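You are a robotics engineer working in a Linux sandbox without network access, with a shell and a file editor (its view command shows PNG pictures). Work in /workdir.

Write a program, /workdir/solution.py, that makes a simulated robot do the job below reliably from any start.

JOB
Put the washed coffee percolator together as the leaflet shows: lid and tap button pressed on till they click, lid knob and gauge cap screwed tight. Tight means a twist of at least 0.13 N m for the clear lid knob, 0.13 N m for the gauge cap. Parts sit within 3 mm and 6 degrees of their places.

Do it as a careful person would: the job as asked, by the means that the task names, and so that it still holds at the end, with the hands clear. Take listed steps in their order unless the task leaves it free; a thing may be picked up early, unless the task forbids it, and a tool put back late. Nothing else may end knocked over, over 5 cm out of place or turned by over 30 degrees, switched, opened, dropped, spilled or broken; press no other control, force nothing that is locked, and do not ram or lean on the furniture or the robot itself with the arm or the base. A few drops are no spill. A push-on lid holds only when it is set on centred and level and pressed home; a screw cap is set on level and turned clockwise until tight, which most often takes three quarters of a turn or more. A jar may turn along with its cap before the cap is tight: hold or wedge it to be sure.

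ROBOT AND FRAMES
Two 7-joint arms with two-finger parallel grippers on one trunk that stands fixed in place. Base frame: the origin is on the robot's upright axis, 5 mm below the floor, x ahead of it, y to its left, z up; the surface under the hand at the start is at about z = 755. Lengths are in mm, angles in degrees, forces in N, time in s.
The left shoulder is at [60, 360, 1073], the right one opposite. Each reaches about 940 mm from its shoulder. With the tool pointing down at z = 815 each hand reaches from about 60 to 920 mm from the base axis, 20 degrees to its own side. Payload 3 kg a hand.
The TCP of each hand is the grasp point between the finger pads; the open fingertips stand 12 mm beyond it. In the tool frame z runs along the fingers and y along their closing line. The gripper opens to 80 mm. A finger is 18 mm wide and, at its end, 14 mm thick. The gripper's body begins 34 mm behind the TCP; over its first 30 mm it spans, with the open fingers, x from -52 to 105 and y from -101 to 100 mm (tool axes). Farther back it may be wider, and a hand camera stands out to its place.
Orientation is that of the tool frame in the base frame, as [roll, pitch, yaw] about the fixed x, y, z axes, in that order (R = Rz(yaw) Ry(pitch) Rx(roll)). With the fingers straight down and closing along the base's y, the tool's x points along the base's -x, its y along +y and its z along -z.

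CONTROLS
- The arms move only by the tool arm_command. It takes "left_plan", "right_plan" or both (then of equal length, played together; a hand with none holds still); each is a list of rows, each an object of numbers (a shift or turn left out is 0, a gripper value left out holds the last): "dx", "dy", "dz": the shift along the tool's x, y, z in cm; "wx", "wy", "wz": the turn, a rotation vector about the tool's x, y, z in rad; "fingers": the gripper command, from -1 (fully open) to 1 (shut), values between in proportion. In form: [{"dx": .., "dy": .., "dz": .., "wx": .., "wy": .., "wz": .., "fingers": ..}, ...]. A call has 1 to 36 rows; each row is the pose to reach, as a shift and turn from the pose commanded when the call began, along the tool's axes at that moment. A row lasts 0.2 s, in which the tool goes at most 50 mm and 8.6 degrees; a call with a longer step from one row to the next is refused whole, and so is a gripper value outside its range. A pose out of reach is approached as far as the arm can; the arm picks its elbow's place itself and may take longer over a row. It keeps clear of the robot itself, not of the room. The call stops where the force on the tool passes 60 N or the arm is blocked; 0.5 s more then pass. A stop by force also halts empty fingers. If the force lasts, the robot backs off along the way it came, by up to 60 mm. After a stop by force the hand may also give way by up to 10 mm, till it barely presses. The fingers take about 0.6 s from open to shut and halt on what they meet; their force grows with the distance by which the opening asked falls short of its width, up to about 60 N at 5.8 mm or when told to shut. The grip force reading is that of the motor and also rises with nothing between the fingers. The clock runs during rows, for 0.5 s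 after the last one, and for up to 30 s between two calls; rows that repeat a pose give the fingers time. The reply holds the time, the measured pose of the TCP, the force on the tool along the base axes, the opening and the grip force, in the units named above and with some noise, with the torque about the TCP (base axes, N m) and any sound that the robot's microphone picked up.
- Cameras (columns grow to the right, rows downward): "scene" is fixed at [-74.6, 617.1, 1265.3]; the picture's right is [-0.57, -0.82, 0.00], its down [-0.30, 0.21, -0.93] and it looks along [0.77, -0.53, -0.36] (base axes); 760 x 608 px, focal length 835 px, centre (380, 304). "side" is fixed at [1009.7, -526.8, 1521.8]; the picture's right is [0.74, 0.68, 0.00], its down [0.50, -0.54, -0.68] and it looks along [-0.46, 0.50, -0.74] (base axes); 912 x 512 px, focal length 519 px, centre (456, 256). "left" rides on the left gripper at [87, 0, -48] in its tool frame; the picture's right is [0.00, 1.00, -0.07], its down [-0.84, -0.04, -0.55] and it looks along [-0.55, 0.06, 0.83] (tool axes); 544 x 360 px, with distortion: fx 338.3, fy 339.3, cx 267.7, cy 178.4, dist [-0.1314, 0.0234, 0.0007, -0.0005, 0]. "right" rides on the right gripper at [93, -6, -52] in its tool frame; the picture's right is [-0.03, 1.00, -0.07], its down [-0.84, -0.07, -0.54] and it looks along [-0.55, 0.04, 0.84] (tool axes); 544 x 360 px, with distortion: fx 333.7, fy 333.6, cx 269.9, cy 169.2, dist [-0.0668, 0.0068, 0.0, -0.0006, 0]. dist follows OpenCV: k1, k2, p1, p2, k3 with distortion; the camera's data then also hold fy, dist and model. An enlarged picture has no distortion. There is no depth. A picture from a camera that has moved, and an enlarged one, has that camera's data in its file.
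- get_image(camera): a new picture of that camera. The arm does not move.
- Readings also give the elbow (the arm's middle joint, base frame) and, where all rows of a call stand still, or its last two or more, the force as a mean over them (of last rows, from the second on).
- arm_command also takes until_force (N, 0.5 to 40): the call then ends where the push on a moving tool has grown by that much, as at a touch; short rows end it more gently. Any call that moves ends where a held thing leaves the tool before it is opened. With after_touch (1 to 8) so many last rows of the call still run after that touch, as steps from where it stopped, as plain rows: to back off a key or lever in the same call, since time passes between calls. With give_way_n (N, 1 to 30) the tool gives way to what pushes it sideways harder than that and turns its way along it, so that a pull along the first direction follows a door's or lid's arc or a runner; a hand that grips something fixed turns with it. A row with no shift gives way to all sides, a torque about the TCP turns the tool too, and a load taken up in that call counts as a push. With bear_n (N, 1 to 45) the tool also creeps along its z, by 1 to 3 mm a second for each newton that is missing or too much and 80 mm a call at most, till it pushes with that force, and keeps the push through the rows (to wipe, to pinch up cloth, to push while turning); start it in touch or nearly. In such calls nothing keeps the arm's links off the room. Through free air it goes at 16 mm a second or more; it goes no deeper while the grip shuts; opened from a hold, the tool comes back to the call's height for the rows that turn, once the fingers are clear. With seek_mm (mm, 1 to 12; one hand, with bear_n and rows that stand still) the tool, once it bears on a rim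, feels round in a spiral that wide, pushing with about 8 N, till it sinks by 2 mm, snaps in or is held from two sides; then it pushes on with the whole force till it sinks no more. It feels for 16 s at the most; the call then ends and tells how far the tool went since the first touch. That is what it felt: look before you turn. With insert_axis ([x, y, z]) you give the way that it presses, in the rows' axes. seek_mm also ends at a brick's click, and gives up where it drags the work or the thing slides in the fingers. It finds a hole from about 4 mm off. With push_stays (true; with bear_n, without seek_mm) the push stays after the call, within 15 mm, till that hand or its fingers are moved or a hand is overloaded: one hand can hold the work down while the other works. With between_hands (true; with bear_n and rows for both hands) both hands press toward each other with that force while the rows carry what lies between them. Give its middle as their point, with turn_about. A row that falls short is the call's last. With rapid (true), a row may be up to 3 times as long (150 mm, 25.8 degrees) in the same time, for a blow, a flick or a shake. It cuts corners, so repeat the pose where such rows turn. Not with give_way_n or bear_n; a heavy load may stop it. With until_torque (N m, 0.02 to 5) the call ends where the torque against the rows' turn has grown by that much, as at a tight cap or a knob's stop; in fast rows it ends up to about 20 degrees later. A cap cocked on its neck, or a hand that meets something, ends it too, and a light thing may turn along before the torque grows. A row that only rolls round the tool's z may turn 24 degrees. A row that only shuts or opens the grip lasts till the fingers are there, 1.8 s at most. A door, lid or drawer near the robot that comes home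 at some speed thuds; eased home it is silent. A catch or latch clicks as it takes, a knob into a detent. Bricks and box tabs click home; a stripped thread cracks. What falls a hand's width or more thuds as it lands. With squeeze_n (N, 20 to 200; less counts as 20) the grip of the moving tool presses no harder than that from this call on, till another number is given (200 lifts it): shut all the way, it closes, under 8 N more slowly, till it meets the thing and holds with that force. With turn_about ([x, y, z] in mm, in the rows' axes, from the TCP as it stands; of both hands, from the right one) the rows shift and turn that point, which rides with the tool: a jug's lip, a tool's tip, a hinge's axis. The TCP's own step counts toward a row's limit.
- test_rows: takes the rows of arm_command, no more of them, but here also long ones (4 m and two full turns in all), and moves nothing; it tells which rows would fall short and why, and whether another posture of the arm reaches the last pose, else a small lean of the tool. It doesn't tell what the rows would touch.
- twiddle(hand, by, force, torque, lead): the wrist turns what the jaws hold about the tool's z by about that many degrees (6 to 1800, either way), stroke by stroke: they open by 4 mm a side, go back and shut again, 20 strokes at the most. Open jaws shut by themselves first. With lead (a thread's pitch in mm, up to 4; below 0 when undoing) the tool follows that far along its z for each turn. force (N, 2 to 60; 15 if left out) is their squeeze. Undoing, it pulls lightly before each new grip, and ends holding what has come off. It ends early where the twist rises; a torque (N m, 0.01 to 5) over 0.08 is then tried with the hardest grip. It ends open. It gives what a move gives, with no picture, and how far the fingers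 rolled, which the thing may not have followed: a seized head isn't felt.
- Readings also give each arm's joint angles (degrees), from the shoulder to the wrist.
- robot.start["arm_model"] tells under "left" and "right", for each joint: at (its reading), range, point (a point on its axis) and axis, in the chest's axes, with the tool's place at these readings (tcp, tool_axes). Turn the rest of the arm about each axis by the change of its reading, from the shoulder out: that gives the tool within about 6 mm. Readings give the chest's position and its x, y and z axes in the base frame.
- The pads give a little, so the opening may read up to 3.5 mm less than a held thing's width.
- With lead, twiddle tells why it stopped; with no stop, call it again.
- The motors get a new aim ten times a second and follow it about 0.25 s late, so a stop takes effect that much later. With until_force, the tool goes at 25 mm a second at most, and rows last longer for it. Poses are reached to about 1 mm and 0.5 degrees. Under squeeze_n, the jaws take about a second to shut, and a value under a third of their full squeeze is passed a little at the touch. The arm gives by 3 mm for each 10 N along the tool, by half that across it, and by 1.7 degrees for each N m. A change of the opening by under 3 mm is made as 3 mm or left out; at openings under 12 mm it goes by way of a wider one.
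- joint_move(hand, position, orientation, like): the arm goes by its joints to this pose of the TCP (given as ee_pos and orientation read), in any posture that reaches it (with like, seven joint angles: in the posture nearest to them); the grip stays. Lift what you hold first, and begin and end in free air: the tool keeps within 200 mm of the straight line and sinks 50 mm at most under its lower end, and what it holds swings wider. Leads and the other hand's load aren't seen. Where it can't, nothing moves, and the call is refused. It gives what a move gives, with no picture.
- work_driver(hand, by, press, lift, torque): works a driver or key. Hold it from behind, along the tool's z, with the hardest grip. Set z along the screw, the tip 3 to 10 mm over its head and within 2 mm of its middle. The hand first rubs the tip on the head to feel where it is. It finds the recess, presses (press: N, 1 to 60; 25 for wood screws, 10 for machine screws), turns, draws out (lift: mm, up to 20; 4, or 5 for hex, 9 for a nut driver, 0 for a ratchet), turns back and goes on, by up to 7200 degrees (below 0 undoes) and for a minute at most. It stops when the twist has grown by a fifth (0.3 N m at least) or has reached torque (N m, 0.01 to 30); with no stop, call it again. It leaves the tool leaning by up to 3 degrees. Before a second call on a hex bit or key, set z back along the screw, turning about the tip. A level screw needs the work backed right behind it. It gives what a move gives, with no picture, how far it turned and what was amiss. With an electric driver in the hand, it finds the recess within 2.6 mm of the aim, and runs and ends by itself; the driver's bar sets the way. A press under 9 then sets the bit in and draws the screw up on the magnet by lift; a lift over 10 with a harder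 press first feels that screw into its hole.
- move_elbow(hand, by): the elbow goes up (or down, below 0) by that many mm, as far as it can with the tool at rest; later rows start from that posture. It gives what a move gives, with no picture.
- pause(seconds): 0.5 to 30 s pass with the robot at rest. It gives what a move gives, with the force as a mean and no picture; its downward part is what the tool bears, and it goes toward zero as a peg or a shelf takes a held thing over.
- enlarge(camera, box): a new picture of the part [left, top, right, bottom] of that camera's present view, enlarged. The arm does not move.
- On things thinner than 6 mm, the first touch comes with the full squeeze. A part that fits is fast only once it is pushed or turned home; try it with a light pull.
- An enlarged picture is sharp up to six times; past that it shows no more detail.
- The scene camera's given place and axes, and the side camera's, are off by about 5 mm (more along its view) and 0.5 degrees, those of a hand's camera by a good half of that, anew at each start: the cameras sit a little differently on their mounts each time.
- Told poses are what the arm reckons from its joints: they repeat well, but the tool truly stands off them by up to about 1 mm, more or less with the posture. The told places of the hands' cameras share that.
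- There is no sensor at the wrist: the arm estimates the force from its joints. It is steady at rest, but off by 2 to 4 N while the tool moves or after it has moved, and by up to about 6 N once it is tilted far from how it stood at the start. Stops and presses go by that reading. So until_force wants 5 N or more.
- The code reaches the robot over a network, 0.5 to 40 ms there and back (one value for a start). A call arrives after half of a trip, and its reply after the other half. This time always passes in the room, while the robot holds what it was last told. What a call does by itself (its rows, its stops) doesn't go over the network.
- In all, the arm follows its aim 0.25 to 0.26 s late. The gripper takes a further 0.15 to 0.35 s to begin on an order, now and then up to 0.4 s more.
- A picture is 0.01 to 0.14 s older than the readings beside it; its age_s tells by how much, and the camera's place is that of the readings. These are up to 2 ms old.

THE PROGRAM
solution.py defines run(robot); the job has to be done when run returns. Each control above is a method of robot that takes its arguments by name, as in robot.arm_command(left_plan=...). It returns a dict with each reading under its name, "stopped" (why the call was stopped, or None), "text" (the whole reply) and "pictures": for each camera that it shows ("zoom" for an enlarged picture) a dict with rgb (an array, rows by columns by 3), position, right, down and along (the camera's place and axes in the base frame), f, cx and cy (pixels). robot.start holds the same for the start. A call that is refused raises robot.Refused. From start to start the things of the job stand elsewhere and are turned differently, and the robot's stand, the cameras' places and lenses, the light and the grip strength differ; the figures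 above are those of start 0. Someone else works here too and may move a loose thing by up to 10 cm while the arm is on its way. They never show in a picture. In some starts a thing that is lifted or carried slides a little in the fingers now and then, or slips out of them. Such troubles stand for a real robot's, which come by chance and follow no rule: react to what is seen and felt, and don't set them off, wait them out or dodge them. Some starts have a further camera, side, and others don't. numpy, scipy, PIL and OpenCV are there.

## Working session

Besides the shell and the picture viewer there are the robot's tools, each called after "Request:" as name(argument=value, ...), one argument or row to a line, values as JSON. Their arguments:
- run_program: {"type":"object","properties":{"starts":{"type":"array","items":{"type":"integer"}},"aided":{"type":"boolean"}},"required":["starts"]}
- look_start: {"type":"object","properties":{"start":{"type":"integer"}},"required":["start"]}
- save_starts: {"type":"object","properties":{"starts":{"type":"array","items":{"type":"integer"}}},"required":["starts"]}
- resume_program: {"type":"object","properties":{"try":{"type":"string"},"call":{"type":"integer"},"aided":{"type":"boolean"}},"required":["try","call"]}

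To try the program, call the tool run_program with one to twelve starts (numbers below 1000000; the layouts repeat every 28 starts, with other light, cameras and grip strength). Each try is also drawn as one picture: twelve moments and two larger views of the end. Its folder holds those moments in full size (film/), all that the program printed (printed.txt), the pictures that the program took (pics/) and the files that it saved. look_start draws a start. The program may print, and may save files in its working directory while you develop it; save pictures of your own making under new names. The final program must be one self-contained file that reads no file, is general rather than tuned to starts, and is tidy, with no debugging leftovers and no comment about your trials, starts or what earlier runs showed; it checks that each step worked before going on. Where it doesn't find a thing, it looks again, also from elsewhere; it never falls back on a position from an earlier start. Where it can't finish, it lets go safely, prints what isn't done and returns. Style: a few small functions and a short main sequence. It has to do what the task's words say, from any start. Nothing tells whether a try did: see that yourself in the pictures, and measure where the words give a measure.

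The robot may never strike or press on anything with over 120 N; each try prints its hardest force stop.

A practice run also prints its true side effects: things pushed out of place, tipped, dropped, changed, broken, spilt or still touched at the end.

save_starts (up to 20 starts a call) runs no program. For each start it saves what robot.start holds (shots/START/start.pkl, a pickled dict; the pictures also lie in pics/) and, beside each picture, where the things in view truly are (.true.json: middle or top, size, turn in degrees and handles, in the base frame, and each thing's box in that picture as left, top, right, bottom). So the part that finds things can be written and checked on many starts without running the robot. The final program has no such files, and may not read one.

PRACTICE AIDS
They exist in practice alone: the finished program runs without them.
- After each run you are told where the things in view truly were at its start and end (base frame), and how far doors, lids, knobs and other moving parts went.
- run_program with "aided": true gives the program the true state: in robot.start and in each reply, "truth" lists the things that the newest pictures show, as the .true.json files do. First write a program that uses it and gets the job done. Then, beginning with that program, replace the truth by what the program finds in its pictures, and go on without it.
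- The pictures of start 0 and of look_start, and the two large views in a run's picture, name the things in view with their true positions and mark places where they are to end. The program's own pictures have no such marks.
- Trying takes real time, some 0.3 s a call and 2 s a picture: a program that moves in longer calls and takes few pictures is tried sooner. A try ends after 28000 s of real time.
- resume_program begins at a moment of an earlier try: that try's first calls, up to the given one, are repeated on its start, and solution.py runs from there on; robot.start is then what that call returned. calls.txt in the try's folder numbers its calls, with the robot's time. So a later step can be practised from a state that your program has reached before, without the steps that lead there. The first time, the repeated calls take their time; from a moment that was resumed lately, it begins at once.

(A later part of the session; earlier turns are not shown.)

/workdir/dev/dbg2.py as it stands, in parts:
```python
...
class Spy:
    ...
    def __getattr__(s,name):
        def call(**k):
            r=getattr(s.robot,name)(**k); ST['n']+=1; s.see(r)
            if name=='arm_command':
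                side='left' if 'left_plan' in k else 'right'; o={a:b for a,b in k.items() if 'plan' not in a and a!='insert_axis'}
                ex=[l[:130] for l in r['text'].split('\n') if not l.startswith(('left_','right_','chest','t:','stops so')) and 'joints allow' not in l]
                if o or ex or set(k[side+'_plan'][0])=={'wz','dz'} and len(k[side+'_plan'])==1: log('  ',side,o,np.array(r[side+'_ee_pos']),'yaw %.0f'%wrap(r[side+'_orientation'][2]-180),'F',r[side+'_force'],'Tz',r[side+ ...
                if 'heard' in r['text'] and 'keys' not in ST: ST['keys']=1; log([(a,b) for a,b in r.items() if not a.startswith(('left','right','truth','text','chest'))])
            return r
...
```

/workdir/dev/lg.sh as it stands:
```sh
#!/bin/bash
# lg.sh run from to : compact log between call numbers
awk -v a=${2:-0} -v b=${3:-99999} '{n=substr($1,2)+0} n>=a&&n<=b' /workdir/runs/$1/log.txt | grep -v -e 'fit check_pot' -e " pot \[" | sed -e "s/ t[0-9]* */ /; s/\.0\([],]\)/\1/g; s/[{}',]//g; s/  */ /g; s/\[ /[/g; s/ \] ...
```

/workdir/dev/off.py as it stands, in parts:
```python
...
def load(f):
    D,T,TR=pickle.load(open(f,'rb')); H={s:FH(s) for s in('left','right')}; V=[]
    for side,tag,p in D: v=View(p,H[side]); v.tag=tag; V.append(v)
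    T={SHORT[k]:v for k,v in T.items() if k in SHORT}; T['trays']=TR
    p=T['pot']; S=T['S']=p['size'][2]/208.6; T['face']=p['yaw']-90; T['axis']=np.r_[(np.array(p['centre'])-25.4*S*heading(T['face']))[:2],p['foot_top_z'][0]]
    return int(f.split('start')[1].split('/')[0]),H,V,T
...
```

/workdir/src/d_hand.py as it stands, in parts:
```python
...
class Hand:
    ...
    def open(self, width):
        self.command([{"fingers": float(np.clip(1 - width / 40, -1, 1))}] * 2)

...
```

```bash
cd /workdir && dev/lg.sh 024_start6 30 300 | head -100
```

```text
#30 == pump stem 
#58 search LID 0.34 [827. -161. 774.] tilt 0 true [827 -161 775] tilt 0 z[759 791]
#58 search STEM 0.05 [646. -211. 834.] tilt 1 true [712 403 776] tilt 92 z[748 803]
#58 search STEM 0.12 [711. 404. 772.] tilt 93 true [712 403 776] tilt 92 z[748 803]
#58 search BASKET 0.33 [686. 287. 778.] tilt 0 true [687 288 780] tilt 0 z[759 800]
#58 search SPREADER 0.31 [725. 423. 770.] tilt 0 true [725 424 771] tilt 5 z[757 784]
#58 search TUBE 0.26 [719. -219. 823.] tilt 0 true [720 -219 822] tilt 0 z[759 886]
#58 search BUTTON 0.55 [644. -127. 769.] tilt 0 true [645 -127 770] tilt 0 z[759 781]
#58 search KNOB 0.23 [728. -101. 774.] tilt 0 true [728 -100 773] tilt 0 z[759 787]
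#58 search COLLAR 0.57 [603. 292. 763.] tilt 0 true [604 292 764] tilt 0 z[759 768]
#58 search CAP 0.45 [654. -212. 775.] tilt 0 true [655 -212 772] tilt 0 z[759 785]
#58 search SOCKET 0.35 [724. -235. 769.] tilt 0 
#58 search SPRING 0.29 [806. 254. 767.] tilt 0 true [807 254 768] tilt 0 z[759 778]
#58 plan_pick left risk 5.69 [650.06 384.58 774.98] [17.8 24. 0.] up [0. 0. 240.]
#58 plan_pick left risk 1.81 [650.06 384.58 772.16] [17.8 0. 0.] up [0. 0. 243.]
#58 plan_pick left risk 1.81 [650.06 384.58 772.16] [17.8 0. 0.] up [0. 0. 243.]
#58 plan_pick left risk 1.70 [805.69 253.88 773.86] [15.02 -0. 0.] up [0. 0. 241.]
#58 plan_pick left risk 0.82 [650.06 384.58 772.16] [-162.2 0. 0.] up [0. 0. 243.]
#58 plan_pick left risk 0.09 [685.63 287.37 798.36] [-59.75 0. 0.] up [0. 0. 220.]
#58 plan_pick left risk 0.39 [650.06 384.58 772.16] [17.8 0. 0.] up [0. 0. 243.]
#58 plan_pick left risk 2.49 [724.54 423.2 777.6] [-74.98 -0. 0.] up [0. 0. 237.]
#58 plan_pick left risk 1.81 [650.06 384.58 772.16] [17.8 0. 0.] up [0. 0. 243.]
#58 plan_pick left risk 1.81 [650.06 384.58 772.16] [17.8 0. 0.] up [0. 0. 243.]
#64 fit take_hold STEM [0.68 0.75] d [2.16 -1.12 0.95] at [712.8 402.9 773.] tilt 92.0 true [712 403 776] tilt 92 z[748 803]
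#66 left force: 6 [651.3 383.9 772.8] yaw 17 F [-0.2 0.8 -0.3] Tz 0.09 w 23.9 
#70 left squeeze_n: 60 [652.5 384.4 773.9] yaw 16 F [0.5 1 2.6] Tz -0.11 w 8.0 
#72 fit see_load STEM [0.29] d [-0.89 -0.15 -2.74] at [713.3 402.2 793.8] tilt 91.0 true [712 402 798] tilt 92 z[769 826]
#72 load [-140.53 -0.28 12.32] [0.96 -0. -0.07]
#73 plan_setting_down left risk 1.25 [506.64 285.55 774.41] [37.29 6.06 0.] up [0. 0. 241.]
#76 left force: 6 [506.7 284.4 771.6] yaw 37 F [1.4 0.7 -1] Tz 0.11 w 8.0 
#78 plan_pick left risk 2.35 [507.36 285.21 778.35] [-142.54 -37. 0.] up [0. 0. 237.]
#84 fit take_hold STEM [0.38 0.4] d [0.91 -1.96 0.63] at [558.8 322. 774.9] tilt 99.6 true [558 318 774] tilt 93 z[744 804]
#86 left force: 6 [507.1 284.4 770.1] yaw -145 F [0.6 0.7 0.3] Tz 0.16 w 23.9 
#90 left squeeze_n: 60 [507.6 283.8 769.9] yaw -144 F [0.4 0.9 1.2] Tz 0.01 w 9.1 
#92 fit see_load STEM [0.65] d [-3.22 -0.67 0.57] at [556.4 321. 791.6] tilt 97.0 true [557 320 793] tilt 93 z[763 823]
#92 load [105.97 -0.97 89.1] [-0.76 0. -0.58]
#93 plan_insertion left risk 1.39 [740.74 108.2 964.72] [-39.14 52.53 0.21] up [0. 0. 152.]
#97 fit see_load STEM [0.7] d [0.39 0.23 0.95] at [745. 102.9 1044.5] tilt 3.2 true [744 105 1045] tilt 4 z[966 1124]
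#97 load [103.66 -0.72 93.37] [-0.73 0. -0.62]
#98 fit insert RIM [0.71] d [0.57 -0.76 0.] at [745.8 103. 953.1] tilt 0.0 
#102 left force: 6 [744.1 104.6 964.4] yaw -39 F [1 0 -0.5] Tz 0.07 w 9.1 
#107 fit shows_at STEM [0.73] d [-0.32 -0.31 0.77] at [744.9 103.4 874.2] tilt 0.0 true [746 104 875] tilt 0 z[797 952]
#107 done true [746 104 875] tilt 0 z[797 952]
#107 == basket spring 
#110 plan_pick left risk 1.96 [805.69 253.88 773.86] [15.02 -0. 0.] up [0. 0. 241.]
#116 fit take_hold SPRING [0.6 0.63] d [2.31 1.37 -1.47] at [808. 255.2 766.] tilt 0.3 true [807 255 768] tilt 0 z[759 778]
#116 fit take_hold SPRING [0.71 0.62] d [1.67 0.52 -3.4] at [809.7 255.8 762.6] tilt 0.0 true [807 255 768] tilt 0 z[759 778]
#117 left [810.4 254.1 797.5] yaw 15 F [0 -0.4 -1.3] Tz -0.03 w 31.2 [the left forearm leant on something up to 9 N]
#118 left force: 6 [814.8 253.1 798.2] yaw 15 F [-1.1 -0.1 -0.8] Tz -0.13 w 31.2 [the left forearm leant on something up to 39 N hardest press of base trunk or arm so far: 32 N stopped in ro
#119 left force: 6 [821.7 251.1 800.2] yaw 15 F [-0.7 1.3 -2.1] Tz -0.17 w 31.2 [the left forearm leant on something up to 75 N hardest press of base trunk or arm so far: 67 N stopped in row
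#119 !! TROUBLE something is in the way of the basket spring @ [fetch pick take_hold reach need] true [807 255 768] tilt 0 z[759 778]
#120 right [632.9 -116.3 1223.2] yaw 55 F [-1.5 1.9 -0.2] Tz -0.04 w 80.2 [the left forearm leant on something up to 15 N hardest press of base trunk or arm so far: 67 N]
#121 left [821. 251.8 799.3] yaw 16 F [0.1 1.5 -0.8] Tz -0.12 w 42.9 [the left forearm leant on something up to 6 N hardest press of base trunk or arm so far: 67 N]
#122 left [804.5 253.5 1013.4] yaw 15 F [0.4 0 -1.5] Tz -0.07 w 42.9 [the left forearm leant on something up to 6 N hardest press of base trunk or arm so far: 67 N]
#123 left [630.8 303.9 1230.] yaw -55 F [0.2 0.2 -1] Tz -0.13 w 42.9 [hardest press of base trunk or arm so far: 67 N]
#123 == basket spring again
#126 left [635.2 422.6 1172.5] yaw -35 F [-0.4 -0.6 0.4] Tz -0.02 w 42.9 [hardest press of base trunk or arm so far: 67 N]
#132 left [735.1 422.3 1104.6] yaw -105 F [0.4 -0.3 -1] Tz -0.03 w 42.9 [hardest press of base trunk or arm so far: 67 N]
#138 left [633.7 303.2 1230.5] yaw -55 F [0.5 0 -0.8] Tz -0.11 w 42.9 [hardest press of base trunk or arm so far: 67 N]
#139 right [628.1 -237.6 1173.1] yaw 35 F [0.4 1.4 -2.1] Tz 0.02 w 80.2 [hardest press of base trunk or arm so far: 67 N]
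#145 right [750.8 -228.8 1103.7] yaw 105 F [-2.9 0.5 -1.2] Tz -0.06 w 80.2 [hardest press of base trunk or arm so far: 67 N]
#151 right [635.4 -117.5 1224.] yaw 55 F [-1.2 0.8 0.5] Tz -0.08 w 80.2 [hardest press of base trunk or arm so far: 67 N]
#151 search LID 0.33 [826. -162. 775.] tilt 0 true [827 -161 775] tilt 0 z[759 791]
#151 search BASKET 0.30 [686. 288. 779.] tilt 0 true [687 288 780] tilt 0 z[759 800]
#151 search SPREADER 0.45 [728. 420. 767.] tilt 0 true [728 420 768] tilt 0 z[759 776]
#151 search TUBE 0.24 [719. -220. 824.] tilt 0 true [720 -219 822] tilt 0 z[759 886]
#151 search BUTTON 0.58 [644. -128. 773.] tilt 0 true [645 -127 770] tilt 0 z[759 781]
#151 search KNOB 0.23 [728. -101. 774.] tilt 0 true [728 -100 773] tilt 0 z[759 787]
#151 search COLLAR 0.56 [603. 293. 764.] tilt 0 true [604 292 764] tilt 0 z[759 768]
#151 search CAP 0.40 [653. -211. 772.] tilt 0 true [655 -212 772] tilt 0 z[759 785]
#151 search SOCKET 0.38 [724. -235. 770.] tilt 0 
#151 search SPRING 0.32 [806. 255. 768.] tilt 0 true [807 255 768] tilt 0 z[759 778]
#151 plan_pick left risk 2.03 [806.07 254.85 774.32] [15.04 0. 0.] up [0. 0. 241.]
#152 left [633.8 303.2 1230.5] yaw -55 F [1.1 0.2 -1] Tz -0.2 w 31.2 [hardest press of base trunk or arm so far: 67 N]
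#153 left [805.5 254.7 1013.9] yaw 15 F [0.3 0.6 -1.6] Tz -0.21 w 31.2 [hardest press of base trunk or arm so far: 67 N]
#154 left [806.4 254.1 868.3] yaw 15 F [-0.1 1.1 -0.8] Tz -0.06 w 31.2 [hardest press of base trunk or arm so far: 67 N]
#156 left [806.3 254.1 803.1] yaw 15 F [0.9 0 -1.3] Tz -0.01 w 31.2 [hardest press of base trunk or arm so far: 67 N]
#157 fit take_hold SPRING [0.63 0.71] d [2.33 0.62 -2.77] at [808.4 255.5 765.1] tilt 0.4 true [807 255 768] tilt 0 z[759 778]
#157 fit take_hold SPRING [0.61 0.72] d [0.12 0.03 -0.12] at [808.5 255.5 765.] tilt 0.0 true [807 255 768] tilt 0 z[759 778]
#158 left [808.2 255.2 798.1] yaw 15 F [-0.9 -0.5 -0.4] Tz 0.0 w 31.2 [hardest press of base trunk or arm so far: 67 N]
#159 left force: 6 [813.5 254. 799.] yaw 15 F [-1 0.4 0] Tz -0.1 w 31.2 [the left forearm leant on something up to 40 N hardest press of base trunk or arm so far: 67 N stopped in row 5 (left
#160 left force: 6 [818.1 251.8 809.9] yaw 15 F [1 0 -0.7] Tz -0.14 w 31.2 [the left forearm leant on something up to 59 N hardest press of base trunk or arm so far: 67 N stopped in row 6 (l
#160 !! TROUBLE something is in the way of the basket spring @ [fetch pick take_hold reach need] true [807 255 768] tilt 0 z[759 778]
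#161 right [635.4 -117.7 1223.5] yaw 55 F [-1.1 1.5 -0.1] Tz 0.04 w 80.2 [hardest press of base trunk or arm so far: 67 N]
#162 left [818.1 251.8 810.] yaw 15 F [0.4 0.5 -0.8] Tz -0.05 w 42.9 [hardest press of base trunk or arm so far: 67 N]
#163 left [805.9 254.3 1014.2] yaw 15 F [0.2 0.2 -0.7] Tz -0.06 w 42.9 [hardest press of base trunk or arm so far: 67 N]
#164 left [634.1 303.2 1230.4] yaw -55 F [-0.5 0.3 -1] Tz -0.15 w 42.9 [hardest press of base trunk or arm so far: 67 N]
#164 == basket spring again
#167 left [741.6 120.8 1039.2] yaw -30 F [-0.7 0.3 -1.1] Tz -0.09 w 42.9 [hardest press of base trunk or arm so far: 67 N]
#168 fit shows_at SPRING [0.23] d [-0.66 0.44 -0.93] at [751.5 102. 870.9] tilt 0.0 true [807 255 768] tilt 0 z[759 778]
#169 left [637. 301.5 1230.8] yaw -55 F [1.2 1.4 -0.4] Tz -0.12 w 42.9 [hardest press of base trunk or arm so far: 67 N]
#170 right [692.3 42.4 1045.] yaw 30 F [-1.9 1.1 -0.7] Tz 0.14 w 80.2 [hardest press of base trunk or arm so far: 67 N]
#171 fit shows_at SPRING [0.19] d [-1.04 2.31 1.35] at [751.1 103.8 873.2] tilt 0.0 true [807 255 768] tilt 0 z[759 778]
#172 right [639.1 -117.5 1223.8] yaw 55 F [-0.1 2.3 -0.8] Tz 0.05 w 80.2 [hardest press of base trunk or arm so far: 67 N]
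#173 left [694.7 240.4 1172.6] yaw 10 F [0.8 -1.1 0] Tz -0.19 w 42.9 [hardest press of base trunk or arm so far: 67 N]
#179 left [764.5 309.8 1104.1] yaw -60 F [-1.4 0.4 0.1] Tz -0.03 w 42.9 [hardest press of base trunk or arm so far: 67 N]
#185 left [637.2 302.1 1230.3] yaw -55 F [0.1 -1.1 -1.1] Tz -0.09 w 42.9 [hardest press of base trunk or arm so far: 67 N]
#186 right [656.8 -43.6 1172.9] yaw -10 F [-0.5 1.1 -0.8] Tz 0.17 w 80.2 [hardest press of base trunk or arm so far: 67 N]
#192 right [747.4 -144.2 1102.8] yaw 60 F [-1.5 1.5 -2.6] Tz 0.09 w 80.2 [hardest press of base trunk or arm so far: 67 N]
#198 right [639. -118.5 1223.4] yaw 55 F [-2.3 0.8 0.5] Tz -0.04 w 80.2 [hardest press of base trunk or arm so far: 67 N]
```

```bash
cd /workdir && sed -i "s/and 'joints allow' not in l\]/and 'joints allow' not in l and 'hardest press' not in l]/" dev/dbg2.py && sed -i "s/| grep -v -e 'fit check_pot'/| grep -v -e \"\\\\['hardest press[^,]*,[^,]*$\" -e 'fit check_pot'/" dev/lg.sh && cat dev/lg.sh | tail -1 | cut -c1-200; grep -n "TROUBLE\|leant\|stopped in.*limit\|blocked" runs/024_start24/log.txt | cut -c1-260; echo; dev/lg.sh 024_start20 85 215 | grep -v search | head -60
```

```text
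awk -v a=${2:-0} -v b=${3:-99999} '{n=substr($1,2)+0} n>=a&&n<=b' /workdir/runs/$1/log.txt | grep -v -e "\['hardest press[^,]*,[^,]*$" -e 'fit check_pot' -e " pot \[" | sed -e "s/ t[0-9]* */ /; s/\.0\
140:#265 t408 !! TROUBLE the place for the lid does not show @ ['fetch', 'insert', 'need'] true [663.0, -52.0, 985.0] tilt 0 z[968.0, 1002.0] yaw 26.0
142:#270 t419    right {} [ 842.5 -216.5  803.8] yaw -9 F [0.0, 2.6, -5.8] Tz -0.04 w 39.9 ['stopped in row 9 (right hand): the force on the tool passed its limit at 117 N (the readings are from after the stop); the command']

#87 fit shows_at STEM [0.59] d [0.31 0.46 0.01] at [603.9 -139.2 886.3] tilt 0.0 true [603 -139 886] tilt 0 z[803 969]
#87 done true [603 -139 886] tilt 0 z[803 969]
#87 == basket spring 
#90 plan_pick right risk 204.48 [716.28 -134.9 779.49] [165. 0. -0.] up [0. 0. 254.]
#90 plan_pick right risk 8.68 [716.28 -134.9 779.49] [0. -0. 0.] up [0. 0. 254.]
#94 right force: 6 [662.1 -174.1 966.1] yaw 60 F [-0.6 0.5 -0.3] Tz 0.0 w 24.2 
#98 right squeeze_n: 60 [662.2 -174.3 966.2] yaw 60 F [-1 0.4 0.7] Tz -0.07 w 1.6 
#99 !! TROUBLE the right hand fell short @ [fetch g carry_pot move need] true [719 -142 767] tilt 0 z[757 777]
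#104 == basket spring again
#110 fit find_pot RIM [0.7 0.76] d [-2.77 2.5 0.97] at [577.2 -147.5 971.3] tilt 0.0 
#140 plan_pick right risk 165.97 [718.22 -141.17 775.11] [150. 0. -0.] up [0. 0. 258.]
#140 plan_pick right risk 13.38 [718.22 -141.17 775.11] [-0. 12. 0.] up [0. 0. 258.]
#144 right force: 6 [637.1 -182.5 965.6] yaw 60 F [-0.2 0.2 1.3] Tz 0.02 w 24.4 
#145 right squeeze_n: 60 [636.4 -181.2 965.7] yaw 60 F [-2.6 1.9 1.3] Tz -0.04 w 2.3 
#146 !! TROUBLE the right hand fell short @ [fetch g carry_pot move need] true [719 -142 767] tilt 0 z[757 777]
#149 right [612.7 -127.2 993.1] yaw 61 F [2.7 1.8 1] Tz 0.21 w 17.8 ["right hand out of reach approached as far as the arm can: row 1 (row 1: the arm cant take that pose from this posture; s
#150 == basket spring again
#156 fit shows_at SPRING [0.21] d [-0.41 0.67 -1.08] at [560.2 -124.3 883.1] tilt 0.0 true [719 -142 767] tilt 0 z[757 777]
#159 fit shows_at SPRING [0.22] d [-0.43 -1.2 -1.4] at [560.2 -126.2 882.8] tilt 0.0 true [719 -142 767] tilt 0 z[757 777]
#186 plan_pick right risk 115.50 [719.61 -142.14 774.07] [-15. 0. 0.] up [0. 0. 259.]
#186 plan_pick right risk 3.46 [719.61 -142.14 774.07] [-0. 12. 0.] up [0. 69. 259.]
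#190 right force: 6 [619.8 -160.7 965.5] yaw 60 F [-0.2 -0.2 1.8] Tz 0.02 w 24.2 
#194 right squeeze_n: 60 [620.3 -158.4 965.9] yaw 60 F [-0.6 2.4 0.9] Tz 0.02 w 1.7 
#196 right force: 6 [588.8 -181.2 972.3] yaw 60 F [1.7 0.5 -3.8] Tz -0.18 w 1.9 ["STOP force]
#202 carried pot 0 [-34.64 -20. 0.]
#202 plan_pick right risk 21.90 [719.61 -142.14 774.07] [-0. 0. 0.] up [0. 69. 259.]
#202 plan_pick right risk 6.23 [719.61 -142.14 774.07] [-0. 12. 0.] up [0. 0. 259.]
#206 right force: 6 [600.5 -183.7 966.] yaw 60 F [-2.3 0.7 0.3] Tz 0.05 w 23.8 
#210 right squeeze_n: 60 [600.7 -183.8 965.1] yaw 60 F [-2 1.7 0.3] Tz 0.05 w 1.7 
#212 right force: 6 [593.6 -147.5 969.] yaw 60 F [0.9 -0.8 -7.6] Tz 0.12 w 1.7 ["STOP force]
```

```bash
cd /workdir && dev/lg.sh 024_start12 58 175 | grep -v search | head -70; echo; dev/lg.sh 024_start25 115 140 | grep -v search | head -20
```

```text
#62 left force: 6 [718.3 132. 953.8] yaw -45 F [0.3 0.8 3.9] Tz 0.15 w 24.5 
#66 left squeeze_n: 60 [718.9 131.9 953.9] yaw -44 F [2 -0.2 1.3] Tz 0.32 w 3.1 
#68 left force: 6 [721.3 39.2 954.5] yaw -130 F [0.7 -0.6 -10.2] Tz 0.19 w 3.1 
#74 carried pot -85.0 [0. 0. 0.]
#78 left force: 6 [705.3 142. 954.4] yaw -30 F [0.7 2.5 1.3] Tz 0.07 w 24.1 
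#82 left squeeze_n: 60 [705.6 140.5 953.] yaw -30 F [0.7 -0.7 1.4] Tz 0.13 w 1.8 
#84 left force: 6 [733.3 54.5 953.7] yaw -115 F [0.6 1.5 -10.2] Tz 0.04 w 1.8 
#90 carried pot -85.0 [0. 0. 0.]
#90 plan_pick left risk 0.28 [873.32 366.9 908.46] [-14.91 13.73 -0.39] up [-50. 0. 230.]
#96 fit take_hold STEM [0.63 0.71] d [-1.86 0.91 0.07] at [873.4 366.8 836.6] tilt 2.4 true [875 366 835] tilt 0 z[752 917]
#96 fit take_hold STEM [0.5 0.54] d [3.67 -0.68 -1.6] at [877.1 366.1 835.] tilt 0.0 true [875 366 835] tilt 0 z[752 917]
#98 left force: 6 [870.8 366.4 908.8] yaw -15 F [0.5 0.7 1.1] Tz 0.16 w 23.8 
#102 left squeeze_n: 45 [871. 366.6 909.] yaw -15 F [1.1 1.9 1.3] Tz 0.12 w 9.4 
#104 fit see_load STEM [0.72] d [0. -0.82 0.99] at [873.7 365.6 855.2] tilt 2.8 true [876 365 854] tilt 0 z[772 937]
#104 load [31.05 -0.63 152.11] [-0.2 -0. -1.]
#105 plan_insertion left risk 0.12 [672.2 77.29 944.85] [-96.58 11.27 -0.17] up [0. 0. 195.]
#109 fit see_load STEM [0.71] d [-0.91 0.25 6.04] at [670.7 76. 1051.6] tilt 0.5 true [671 75 1052] tilt 2 z[969 1135]
#109 load [29.68 -0.24 158.24] [-0.19 -0. -1.]
#110 fit insert RIM [0.77] d [0.1 0.44 0.] at [671.3 78.6 959.5] tilt 0.0 
#114 left force: 6 [672.3 77.9 954.9] yaw -97 F [-0.2 2.4 0.4] Tz 0.26 w 9.1 ["STOP force]
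#119 fit shows_at STEM [0.61] d [0.05 0.48 -0.8] at [671.3 78.6 873.9] tilt 0.0 true [671 78 875] tilt 0 z[793 957]
#119 done true [671 78 875] tilt 0 z[793 957]
#119 == basket spring 
#122 plan_pick left risk 0.77 [744.01 214.6 769.52] [-149.99 -0. -0.] up [0. 67. 252.]
#128 fit take_hold SPRING [0.52 0.5] d [0. 0.46 -0.16] at [744. 215.1 762.5] tilt 1.9 true [745 214 763] tilt 0 z[753 773]
#128 fit take_hold SPRING [0.51 0.48] d [-0.56 -0.25 -0.61] at [743.5 214.8 761.9] tilt 0.0 true [745 214 763] tilt 0 z[753 773]
#130 left force: 6 [744.5 214.2 770.1] yaw -150 F [-0.9 2.5 1.4] Tz 0.05 w 31.1 [the left forearm leant on something up to 9 N]
#131 left [744.3 215.3 769.9] yaw -150 F [-0.9 1.9 0.5] Tz 0.01 w 31.1 [the left forearm leant on something up to 25 N stopped in row 2 (left hand): the arm was blocked (forearm on something
#131 !! TROUBLE stopped in row 2 (left hand): the arm was blocked (forearm on something outside); the commanded pose is now the measured one @ [fetch pick take_hold reach settle move need] t
#135 == basket spring again
#163 plan_pick left risk 0.82 [743.82 214.37 769.47] [-150. -0. 0.] up [0. 67. 252.]
#169 fit take_hold SPRING [0.55 0.48] d [0. 0.56 -0.24] at [743.8 214.9 762.4] tilt 1.5 true [745 214 763] tilt 0 z[753 773]
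#169 fit take_hold SPRING [0.53 0.47] d [-0.28 -0.13 -0.25] at [743.5 214.8 762.1] tilt 0.0 true [745 214 763] tilt 0 z[753 773]
#171 left force: 6 [743.3 214.3 769.2] yaw -150 F [-0.4 0.3 0.8] Tz 0.16 w 31.1 
#174 left squeeze_n: 45 [744.2 214.3 769.2] yaw -150 F [0.5 0.7 1.6] Tz 0.15 w 16.4 

#116 fit shows_at SPRING [0.58] d [1.14 0.65 -0.16] at [685.7 2.7 866.2] tilt 0.0 true [686 4 868] tilt 0 z[858 877]
#116 done true [686 4 868] tilt 0 z[858 877]
#116 == brass collar 
#119 plan_pick left risk 5.05 [795.74 169.48 765.96] [-0. 23. 0.] up [0. 0. 245.]
#119 plan_pick left risk 3.97 [795.74 169.48 766.3] [-0. 29. 0.] up [0. 64. 245.]
#119 plan_pick left risk 0.01 [625.05 206.46 791.25] [-59.99 0. -0.] up [0. 0. 224.]
#119 plan_pick left risk 5.05 [795.74 169.48 765.96] [-0. 23. 0.] up [0. 0. 245.]
#119 plan_pick left risk 0.04 [726.19 297.15 766.27] [0.02 0. 0.] up [0. 0. 245.]
#119 plan_pick left risk 2.78 [795.74 169.48 764.91] [-0. 12. 0.] up [-54. 0. 246.]
#123 right force: 6 [618.9 1.4 943.9] yaw 90 F [1.2 -0.4 1.4] Tz 0.16 w 23.6 
#127 right squeeze_n: 60 [619.6 2.5 943.8] yaw 90 F [3.3 0.3 -0.2] Tz 0.14 w 1.6 
#129 right force: 6 [546.9 -68.2 950.3] yaw 90 F [1.8 0 -13.8] Tz 0.13 w 2.5 ["STOP force]
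#135 carried pot 0 [-70.71 -70.71 0.]
#135 plan_pick left risk 2.78 [795.74 169.48 764.91] [-0. 12. 0.] up [-54. 0. 246.]
```

```bash
cd /workdir && dev/lg.sh 024_start12 175 200 | grep -v search | head -20; echo; dev/lg.sh 024_start25 136 150 | grep -v search | head -12; echo;  dev/lg.sh 024_start24 245 275 | head -20
```

```text
#176 fit see_load SPRING [0.32] d [-0.75 0.1 1.58] at [743.4 213.7 780.2] tilt 0.9 true [745 214 783] tilt 3 z[772 793]
#176 load [-0.6 -0.58 16.42] [0.07 -0. -1.02]
#177 plan_insertion left risk 0.28 [672.14 77.83 934.88] [-82.23 -4.2 -0.16] up [0. 0. 87.]
#181 fit see_load SPRING [0.52] d [-4.14 -0.33 4.21] at [672.2 69.4 981.7] tilt 2.6 true [673 70 984] tilt 7 z[973 995]
#181 load [-5.15 -0.93 20.59] [0.12 -0. -1.01]
#182 fit insert RIM [0.15] d [0.02 0.38 0.] at [671.5 78.7 959.5] tilt 0.0 
#182 !! TROUBLE the place for the basket spring does not show @ [fetch insert need] true [673 70 984] tilt 7 z[973 995]
#185 plan_setting_down left risk 0.08 [793.52 374.37 772.83] [7.77 -6.65 -0.05] up [-59. 0. 249.]
#187 left [779.5 374.8 843.5] yaw 9 F [-0.4 3.7 1.6] Tz 0.05 w 0.0 [stopped in row 7 (left hand): the held thing left the tool; the commanded pose is now the measured one]
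#189 == basket spring again
#193 fit shows_at SPRING [0.2] d [-0.69 1.52 -1.93] at [670.6 80.1 871.1] tilt 0.0 true [800 362 764] tilt 2 z[754 774]
#196 fit shows_at SPRING [0.2] d [-0.47 -0.56 -0.76] at [670.9 78. 872.2] tilt 0.0 true [800 362 764] tilt 2 z[754 774]

#141 fit take_hold COLLAR [0.72 0.66] d [0.38 0.54 0.96] at [796.1 170. 755.3] tilt 1.9 true [797 170 755] tilt 0 z[750 760]
#141 fit take_hold COLLAR [0.7 0.63] d [0.44 -0.03 -0.37] at [796.6 170. 755.] tilt 0.0 true [797 170 755] tilt 0 z[750 760]
#143 left force: 6 [798. 170.6 772.5] yaw -0 F [0.3 1.5 2.1] Tz 0.1 w 40.7 ["STOP force]
#144 left force: 6 [796.8 169.2 772.1] yaw -0 F [0.5 1.5 2.9] Tz 0.04 w 40.8 ["STOP force]
#144 !! TROUBLE something is in the way of the brass collar @ [fetch pick take_hold reach need] true [796 169 755] tilt 0 z[750 760]
#149 == brass collar again

#245 plan_pick right risk 0.05 [775.81 -283.11 773.54] [-15.05 0. 0.] up [0. 0. 242.]
#251 fit take_hold LID [0.73 0.7] d [-0.35 -0.29 1.07] at [775.5 -283.4 766.3] tilt 0.2 true [776 -283 766] tilt 0 z[750 783]
#251 fit take_hold LID [0.73 0.69] d [0.01 -0. 0.05] at [775.5 -283.4 766.4] tilt 0.0 true [776 -283 766] tilt 0 z[750 783]
#253 right force: 6 [775.5 -283. 774.7] yaw -16 F [-0.4 2.5 2.1] Tz -0.01 w 55.5 
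#257 right squeeze_n: 45 [775.4 -283. 774.8] yaw -16 F [-0.4 0.2 -1.6] Tz -0.07 w 39.9 
#259 fit see_load LID [0.63] d [-0.08 0.14 -0.47] at [775.5 -283.6 786.2] tilt 0.2 true [775 -283 786] tilt 0 z[769 802]
#259 load [-0.69 0.12 24.92] [0.01 0. -1.]
#260 plan_insertion right risk 0.03 [663.13 -51.32 969.16] [65.86 -0.67 0.15] up [0. 0. 46.]
#264 fit see_load LID [0.62] d [-0.17 0.04 0.] at [662.8 -51.4 985.4] tilt 0.6 true [663 -52 985] tilt 0 z[968 1002]
#264 load [-1.04 0.15 24.92] [0.02 0. -1.]
#265 fit insert RIM [0.17] d [0.15 0.39 0.] at [663.3 -50.5 953.5] tilt 0.0 
#265 !! TROUBLE the place for the lid does not show @ [fetch insert need] true [663 -52 985] tilt 0 z[968 1002]
#268 plan_setting_down right risk 15.70 [842.98 -218.93 775.4] [-9.14 -1.26 0.2] up [-57. 0. 240.]
#270 right [842.5 -216.5 803.8] yaw -9 F [0 2.6 -5.8] Tz -0.04 w 39.9 [STOP force]
#273 == lid again
```

```bash
cd /workdir && python3 -c "
import pickle
s=pickle.load(open('shots/0/start.pkl','rb'))
import pprint
print(s.keys())
for k,v in s['arm_model']['left'].items(): print(k,v)
print(s['arm_model']['right']['point'], s['arm_model']['right']['axis'])
"; ls runs/024_start6 runs/024_start6/film; sed -n 115,121p runs/024_start6/calls.txt | cut -c1-300
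```

```text
dict_keys(['stopped', 'text', 't', 'left_ee_pos', 'left_orientation', 'left_force', 'left_ft_torque', 'left_gripper_width', 'left_grasp_force', 'left_joint angles', 'left_elbow', 'right_ee_pos', 'right_orientation', 'right_force', 'right_ft_torque', 'right_gripper_width', 'right_grasp_force', 'right_joint angles', 'right_elbow', 'chest position', 'chest axes', 'pictures', 'arm_model'])
at [6.79, 6.18, 3.86, 109.64, -0.46, 64.19, 10.83]
range [[-164.0, 164.0], [-99.0, 99.0], [-164.0, 164.0], [6.0, 174.0], [-164.0, 164.0], [-33.0, 179.0], [-209.0, 119.0]]
point [[60.0, 360.0, 0.0], [60.0, 360.0, 0.0], [93.8, 356.0, 314.2], [174.4, 340.8, 305.3], [549.3, 269.7, 212.5], [549.3, 269.7, 212.5], [635.8, 253.2, 105.5]]
axis [[0.0, 0.0, -1.0], [0.1183, 0.993, 0.0], [-0.1068, 0.0127, -0.9942], [0.1845, 0.9828, -0.0072], [-0.8843, 0.1692, 0.4352], [0.1879, 0.9822, 0.0], [-0.0001, 0.0, 1.0]]
slides [False, False, False, False, False, False, False]
tcp [635.8, 253.2, 5.5]
tool_axes [[-1.0, 0.0, -0.0001], [0.0, 1.0, 0.0], [0.0001, 0.0, -1.0]]
[[60.0, -360.0, 0.0], [60.0, -360.0, 0.0], [49.9, -361.3, 315.8], [130.2, -342.9, 318.5], [487.7, -261.3, 177.8], [487.7, -261.3, 177.8], [573.5, -241.7, 70.8]] [[0.0, 0.0, 1.0], [-0.1305, 0.9914, 0.0], [-0.0321, -0.0042, 0.9995], [-0.2237, 0.9746, -0.0031], [0.8167, 0.1858, -0.5464], [-0.2218, 0.9751, -0.0001], [-0.0003, -0.0001, -1.0]]
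runs/024_start6:
calls.txt
film
film.png
fits.pkl
log.txt
pics
printed.txt
solution.py
state107.pkl
state123.pkl
state164.pkl
state247.pkl
state30.pkl

runs/024_start6/film:
00_0s.png
01_19s.png
02_36s.png
03_89s.png
04_105s.png
05_128s.png
06_152s.png
07_182s.png
08_242s.png
09_319s.png
10_377s.png
11_425s.png
115 181.9 s arm_command
116 181.9 s enlarge
117 183.6 s arm_command
118 184.9 s arm_command
119 186.8 s arm_command
120 187.7 s arm_command
121 189.1 s arm_command
```

View /workdir/runs/024_start6/film.png

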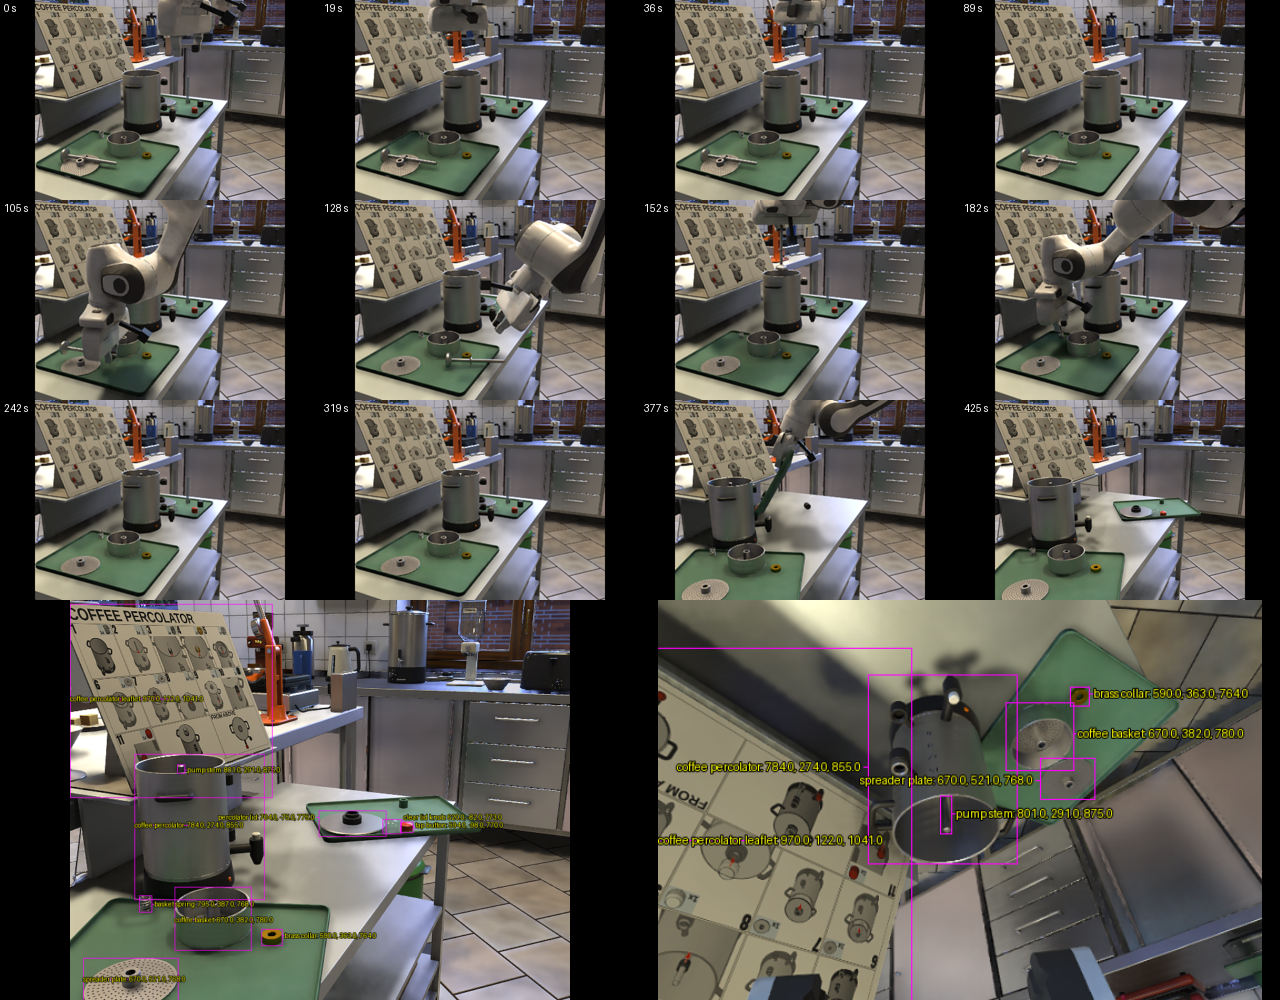

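```bash
cd /workdir && cat dev/fv.py && python3 dev/fv.py 024_start0 96 104 109 116 130
```

```text
"""fv.py RUN n [n...] -> /tmp/fv.png : draw logged fits"""
import sys,pickle,glob
exec(''.join(open(f).read() for f in sorted(glob.glob('/workdir/src/[a-z]_*.py'))))
np.set_printoptions(precision=2, suppress=True, linewidth=200)
class H: mount=np.eye(4); bias=np.zeros(3)
def unpack(d):
    g=inv(d['camera']); v=View(dict(rgb=cv2.imdecode(d['rgb'],1),f=d['f'],cx=d['centre'][0]+.5,cy=d['centre'][1]+.5,position=g[:3,3],right=g[:3,0],down=g[:3,1],along=g[:3,2]),H)
    v.open=cv2.imdecode(d['open'],0); v.side=d['side']; return v
def fits(run):
    f=open('/workdir/runs/%s/fits.pkl'%run,'rb')
    while True:
        try: yield pickle.load(f)
        except Exception: return
def draw(v,shape,pose,size=500,crop=True,dots=True):
    p=v.camera@pose; px=v.trace(v.outline(shape,p,7),p)[0]
    c=(px.max(0)+px.min(0))/2; h=(px.max(0)-px.min(0)).max()*.62+10
    if not crop or h>v.size[0]/2: c=v.size/2; h=v.size[0]/2
    k=size/2/h; M=np.array([[k,0,size/2-k*c[0]],[0,k,size*.4-k*c[1]]])
    im=cv2.warpAffine(v.rgb,M,(size,int(size*.8)),flags=cv2.INTER_CUBIC)
    if dots:
        for q in px: cv2.circle(im,tuple(np.int32((M@[*q,1])*16)),14,(255,0,0),-1,cv2.LINE_AA,4)
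    return im
def sheet(ims,cols,out='/tmp/fv.png'):
    while len(ims)%cols: ims.append(ims[0]*0)
    cv2.imwrite(out,np.vstack([np.hstack(ims[i:i+cols]) for i in range(0,len(ims),cols)])[...,::-1])
if __name__=='__main__':
    ims=[]; jobs=[]
    for a in sys.argv[1:]:
        if '_' in a: jobs.append((a,[]))
        else: jobs[-1][1].append(a)
    for run,ns in jobs:
        for n,who,sn,vs,pose,fr,ab,p,f in fits(run):
            if str(n) in ns or str(n)+sn in ns:
                for d,ff in zip(vs,f):
                    im=draw(unpack(d),globals()[sn],p); cv2.putText(im,'%s %d %s %s %.2f'%(run[9:],n,who,sn,ff),(4,14),0,.5,(255,255,0),1); ims.append(im)
    sheet(ims,min(len(ims),3 if len(ims)!=4 else 2))
```

View /tmp/fv.png

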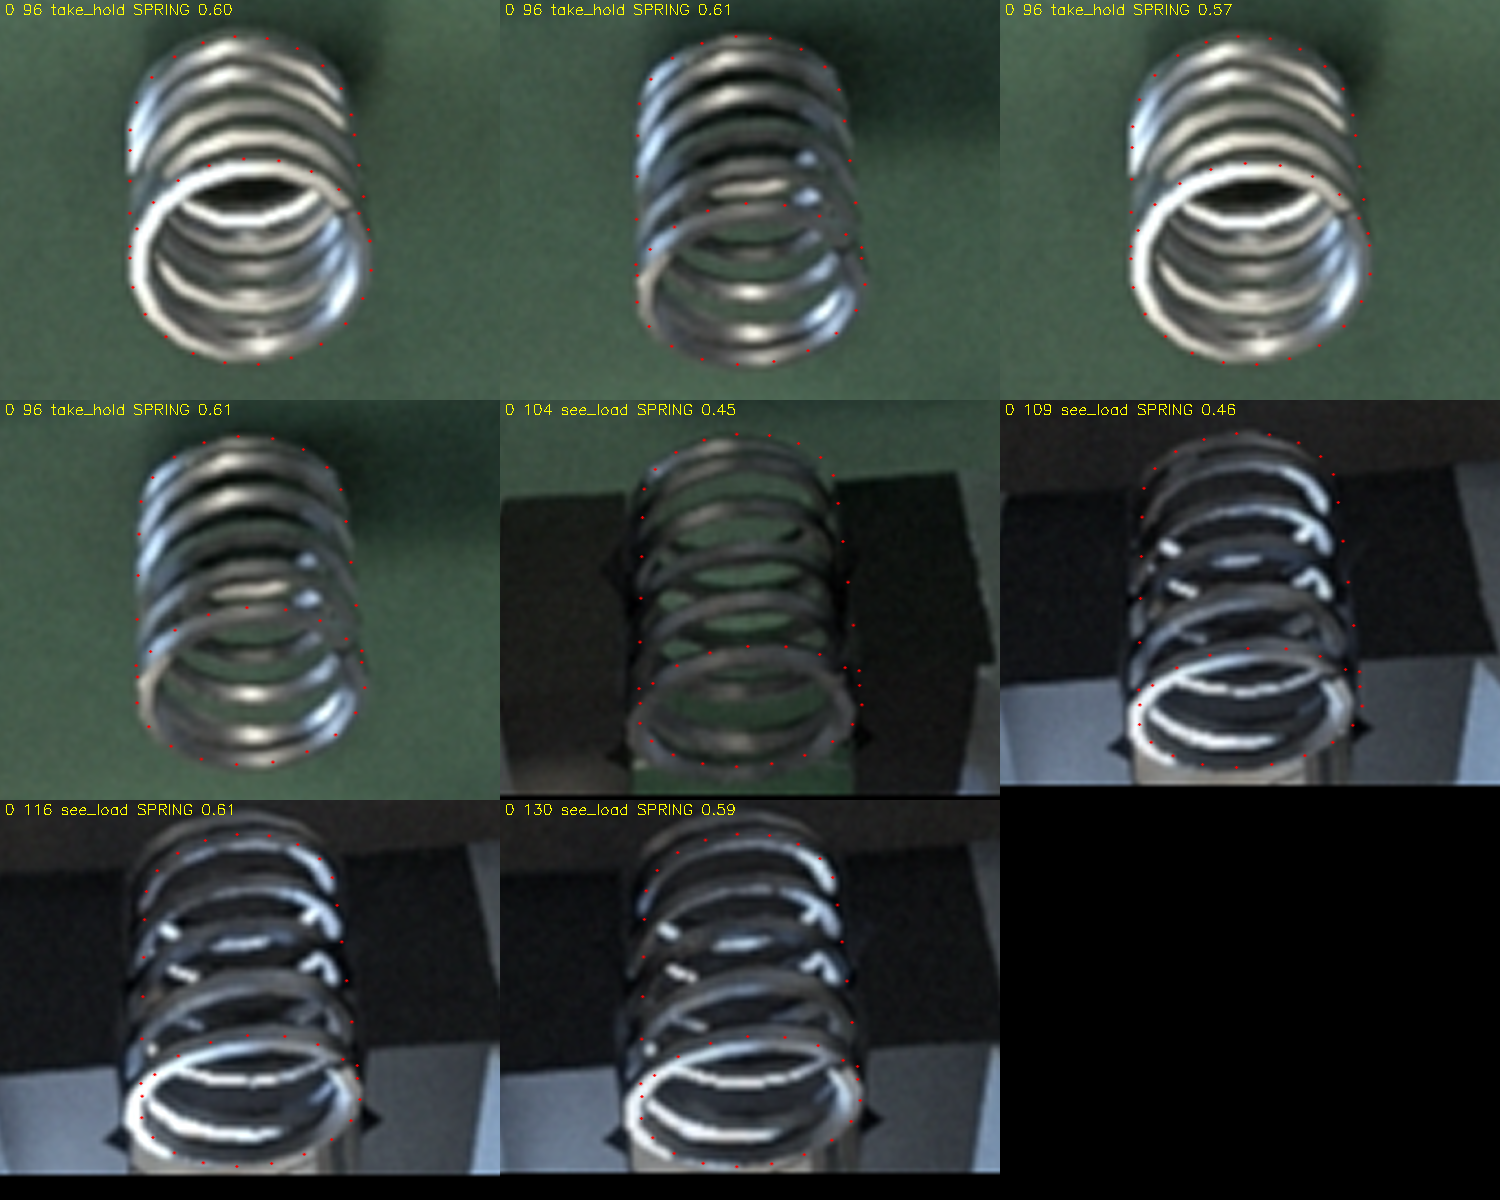

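```bash
cd /workdir && awk '{n=substr($1,2)+0} n>=88&&n<=104 || n>=146&&n<=150 || n>=212&&n<=240' runs/024_start20/log.txt | grep -v "fit check_pot\|search" | cut -c1-330; sed -n 96,101p runs/024_start20/calls.txt
```

```text
#90 t138  pot [ 603.59 -139.63  757.41] S 1.028 face 160.5 true [ 603.68 -139.5 ] 757.0 161.0
#90 t138   plan_pick right risk 204.48 [ 716.28 -134.9   779.49] [165.   0.  -0.] up [  0.   0. 254.]
#90 t138   plan_pick right risk 8.68 [ 716.28 -134.9   779.49] [ 0. -0.  0.] up [  0.   0. 254.]
#94 t151    right {'until_force': 6} [ 662.1 -174.1  966.1] yaw 60 F [-0.6, 0.5, -0.3] Tz 0.0 w 24.2 
#98 t156    right {'squeeze_n': 60} [ 662.2 -174.3  966.2] yaw 60 F [-1.0, 0.4, 0.7] Tz -0.07 w 1.6 
#99 t160 !! TROUBLE the right hand fell short @ ['fetch', 'g', 'carry_pot', 'move', 'need'] true [719.0, -142.0, 767.0] tilt 0 z[757.0, 777.0] yaw 117.0
#104 t168 == basket spring again
#146 t239 !! TROUBLE the right hand fell short @ ['fetch', 'g', 'carry_pot', 'move', 'need'] true [719.0, -142.0, 767.0] tilt 0 z[757.0, 777.0] yaw 117.0
#149 t244    right {} [ 612.7 -127.2  993.1] yaw 61 F [2.7, 1.8, 1.0] Tz 0.21 w 17.8 ["right hand out of reach, approached as far as the arm can: row 1 (row 1: the arm can't take that pose from this posture; short by "]
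#150 t246 == basket spring again
#212 t358    right {'until_force': 6} [ 593.6 -147.5  969. ] yaw 60 F [0.9, -0.8, -7.6] Tz 0.12 w 1.7 ["stopped in row 3 (right hand): the force on the tool changed by as much as was asked; the commanded pose now lies on the row's lin"]
#218 t366  pot [ 538.67 -118.77  756.97] S 1.028 face -175.5 true [ 538.   -118.73] 757.0 -175.0
#218 t366  carried pot 0 [-10.35  38.64   0.  ]
#218 t366   plan_pick right risk 21.90 [ 719.61 -142.14  774.07] [-0.  0.  0.] up [  0.  69. 259.]
#218 t366   plan_pick right risk 5.27 [ 719.61 -142.14  774.07] [-0. 12.  0.] up [  0.   0. 259.]
#222 t380    right {'until_force': 6} [ 598.1 -153.7  966.1] yaw 60 F [-0.9, -0.6, 1.2] Tz 0.17 w 23.8 
#226 t384    right {'squeeze_n': 60} [ 597.6 -153.8  965.9] yaw 60 F [-3.3, 0.4, 0.8] Tz 0.06 w 1.6 
#228 t390    right {'until_force': 6} [ 599.9 -114.9  968.3] yaw 60 F [0.2, -0.5, -9.9] Tz 0.02 w 1.6 ["stopped in row 3 (right hand): the force on the tool changed by as much as was asked; the commanded pose now lies on the row's lin"]
#234 t398  pot [543.64 -82.58 756.97] S 1.028 face -176.0 true [543.04 -82.18] 757.0 -176.0
#234 t398  carried pot 0 [ 0. 40.  0.]
#234 t398   plan_pick right risk 12.10 [ 719.61 -142.14  774.07] [-0. 12.  0.] up [  0.   0. 259.]
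#234 t398   plan_pick right risk 3.34 [ 719.61 -142.14  774.07] [-0. 12.  0.] up [  0.  69. 259.]
#238 t411    right {'until_force': 6} [ 602.6 -118.2  965.2] yaw 60 F [-1.7, 0.4, 0.8] Tz -0.02 w 23.6 
96 153.3 s arm_command
97 154.4 s arm_command
98 155.7 s arm_command
99 159.8 s arm_command
100 161.2 s arm_command
101 162.7 s arm_command
```

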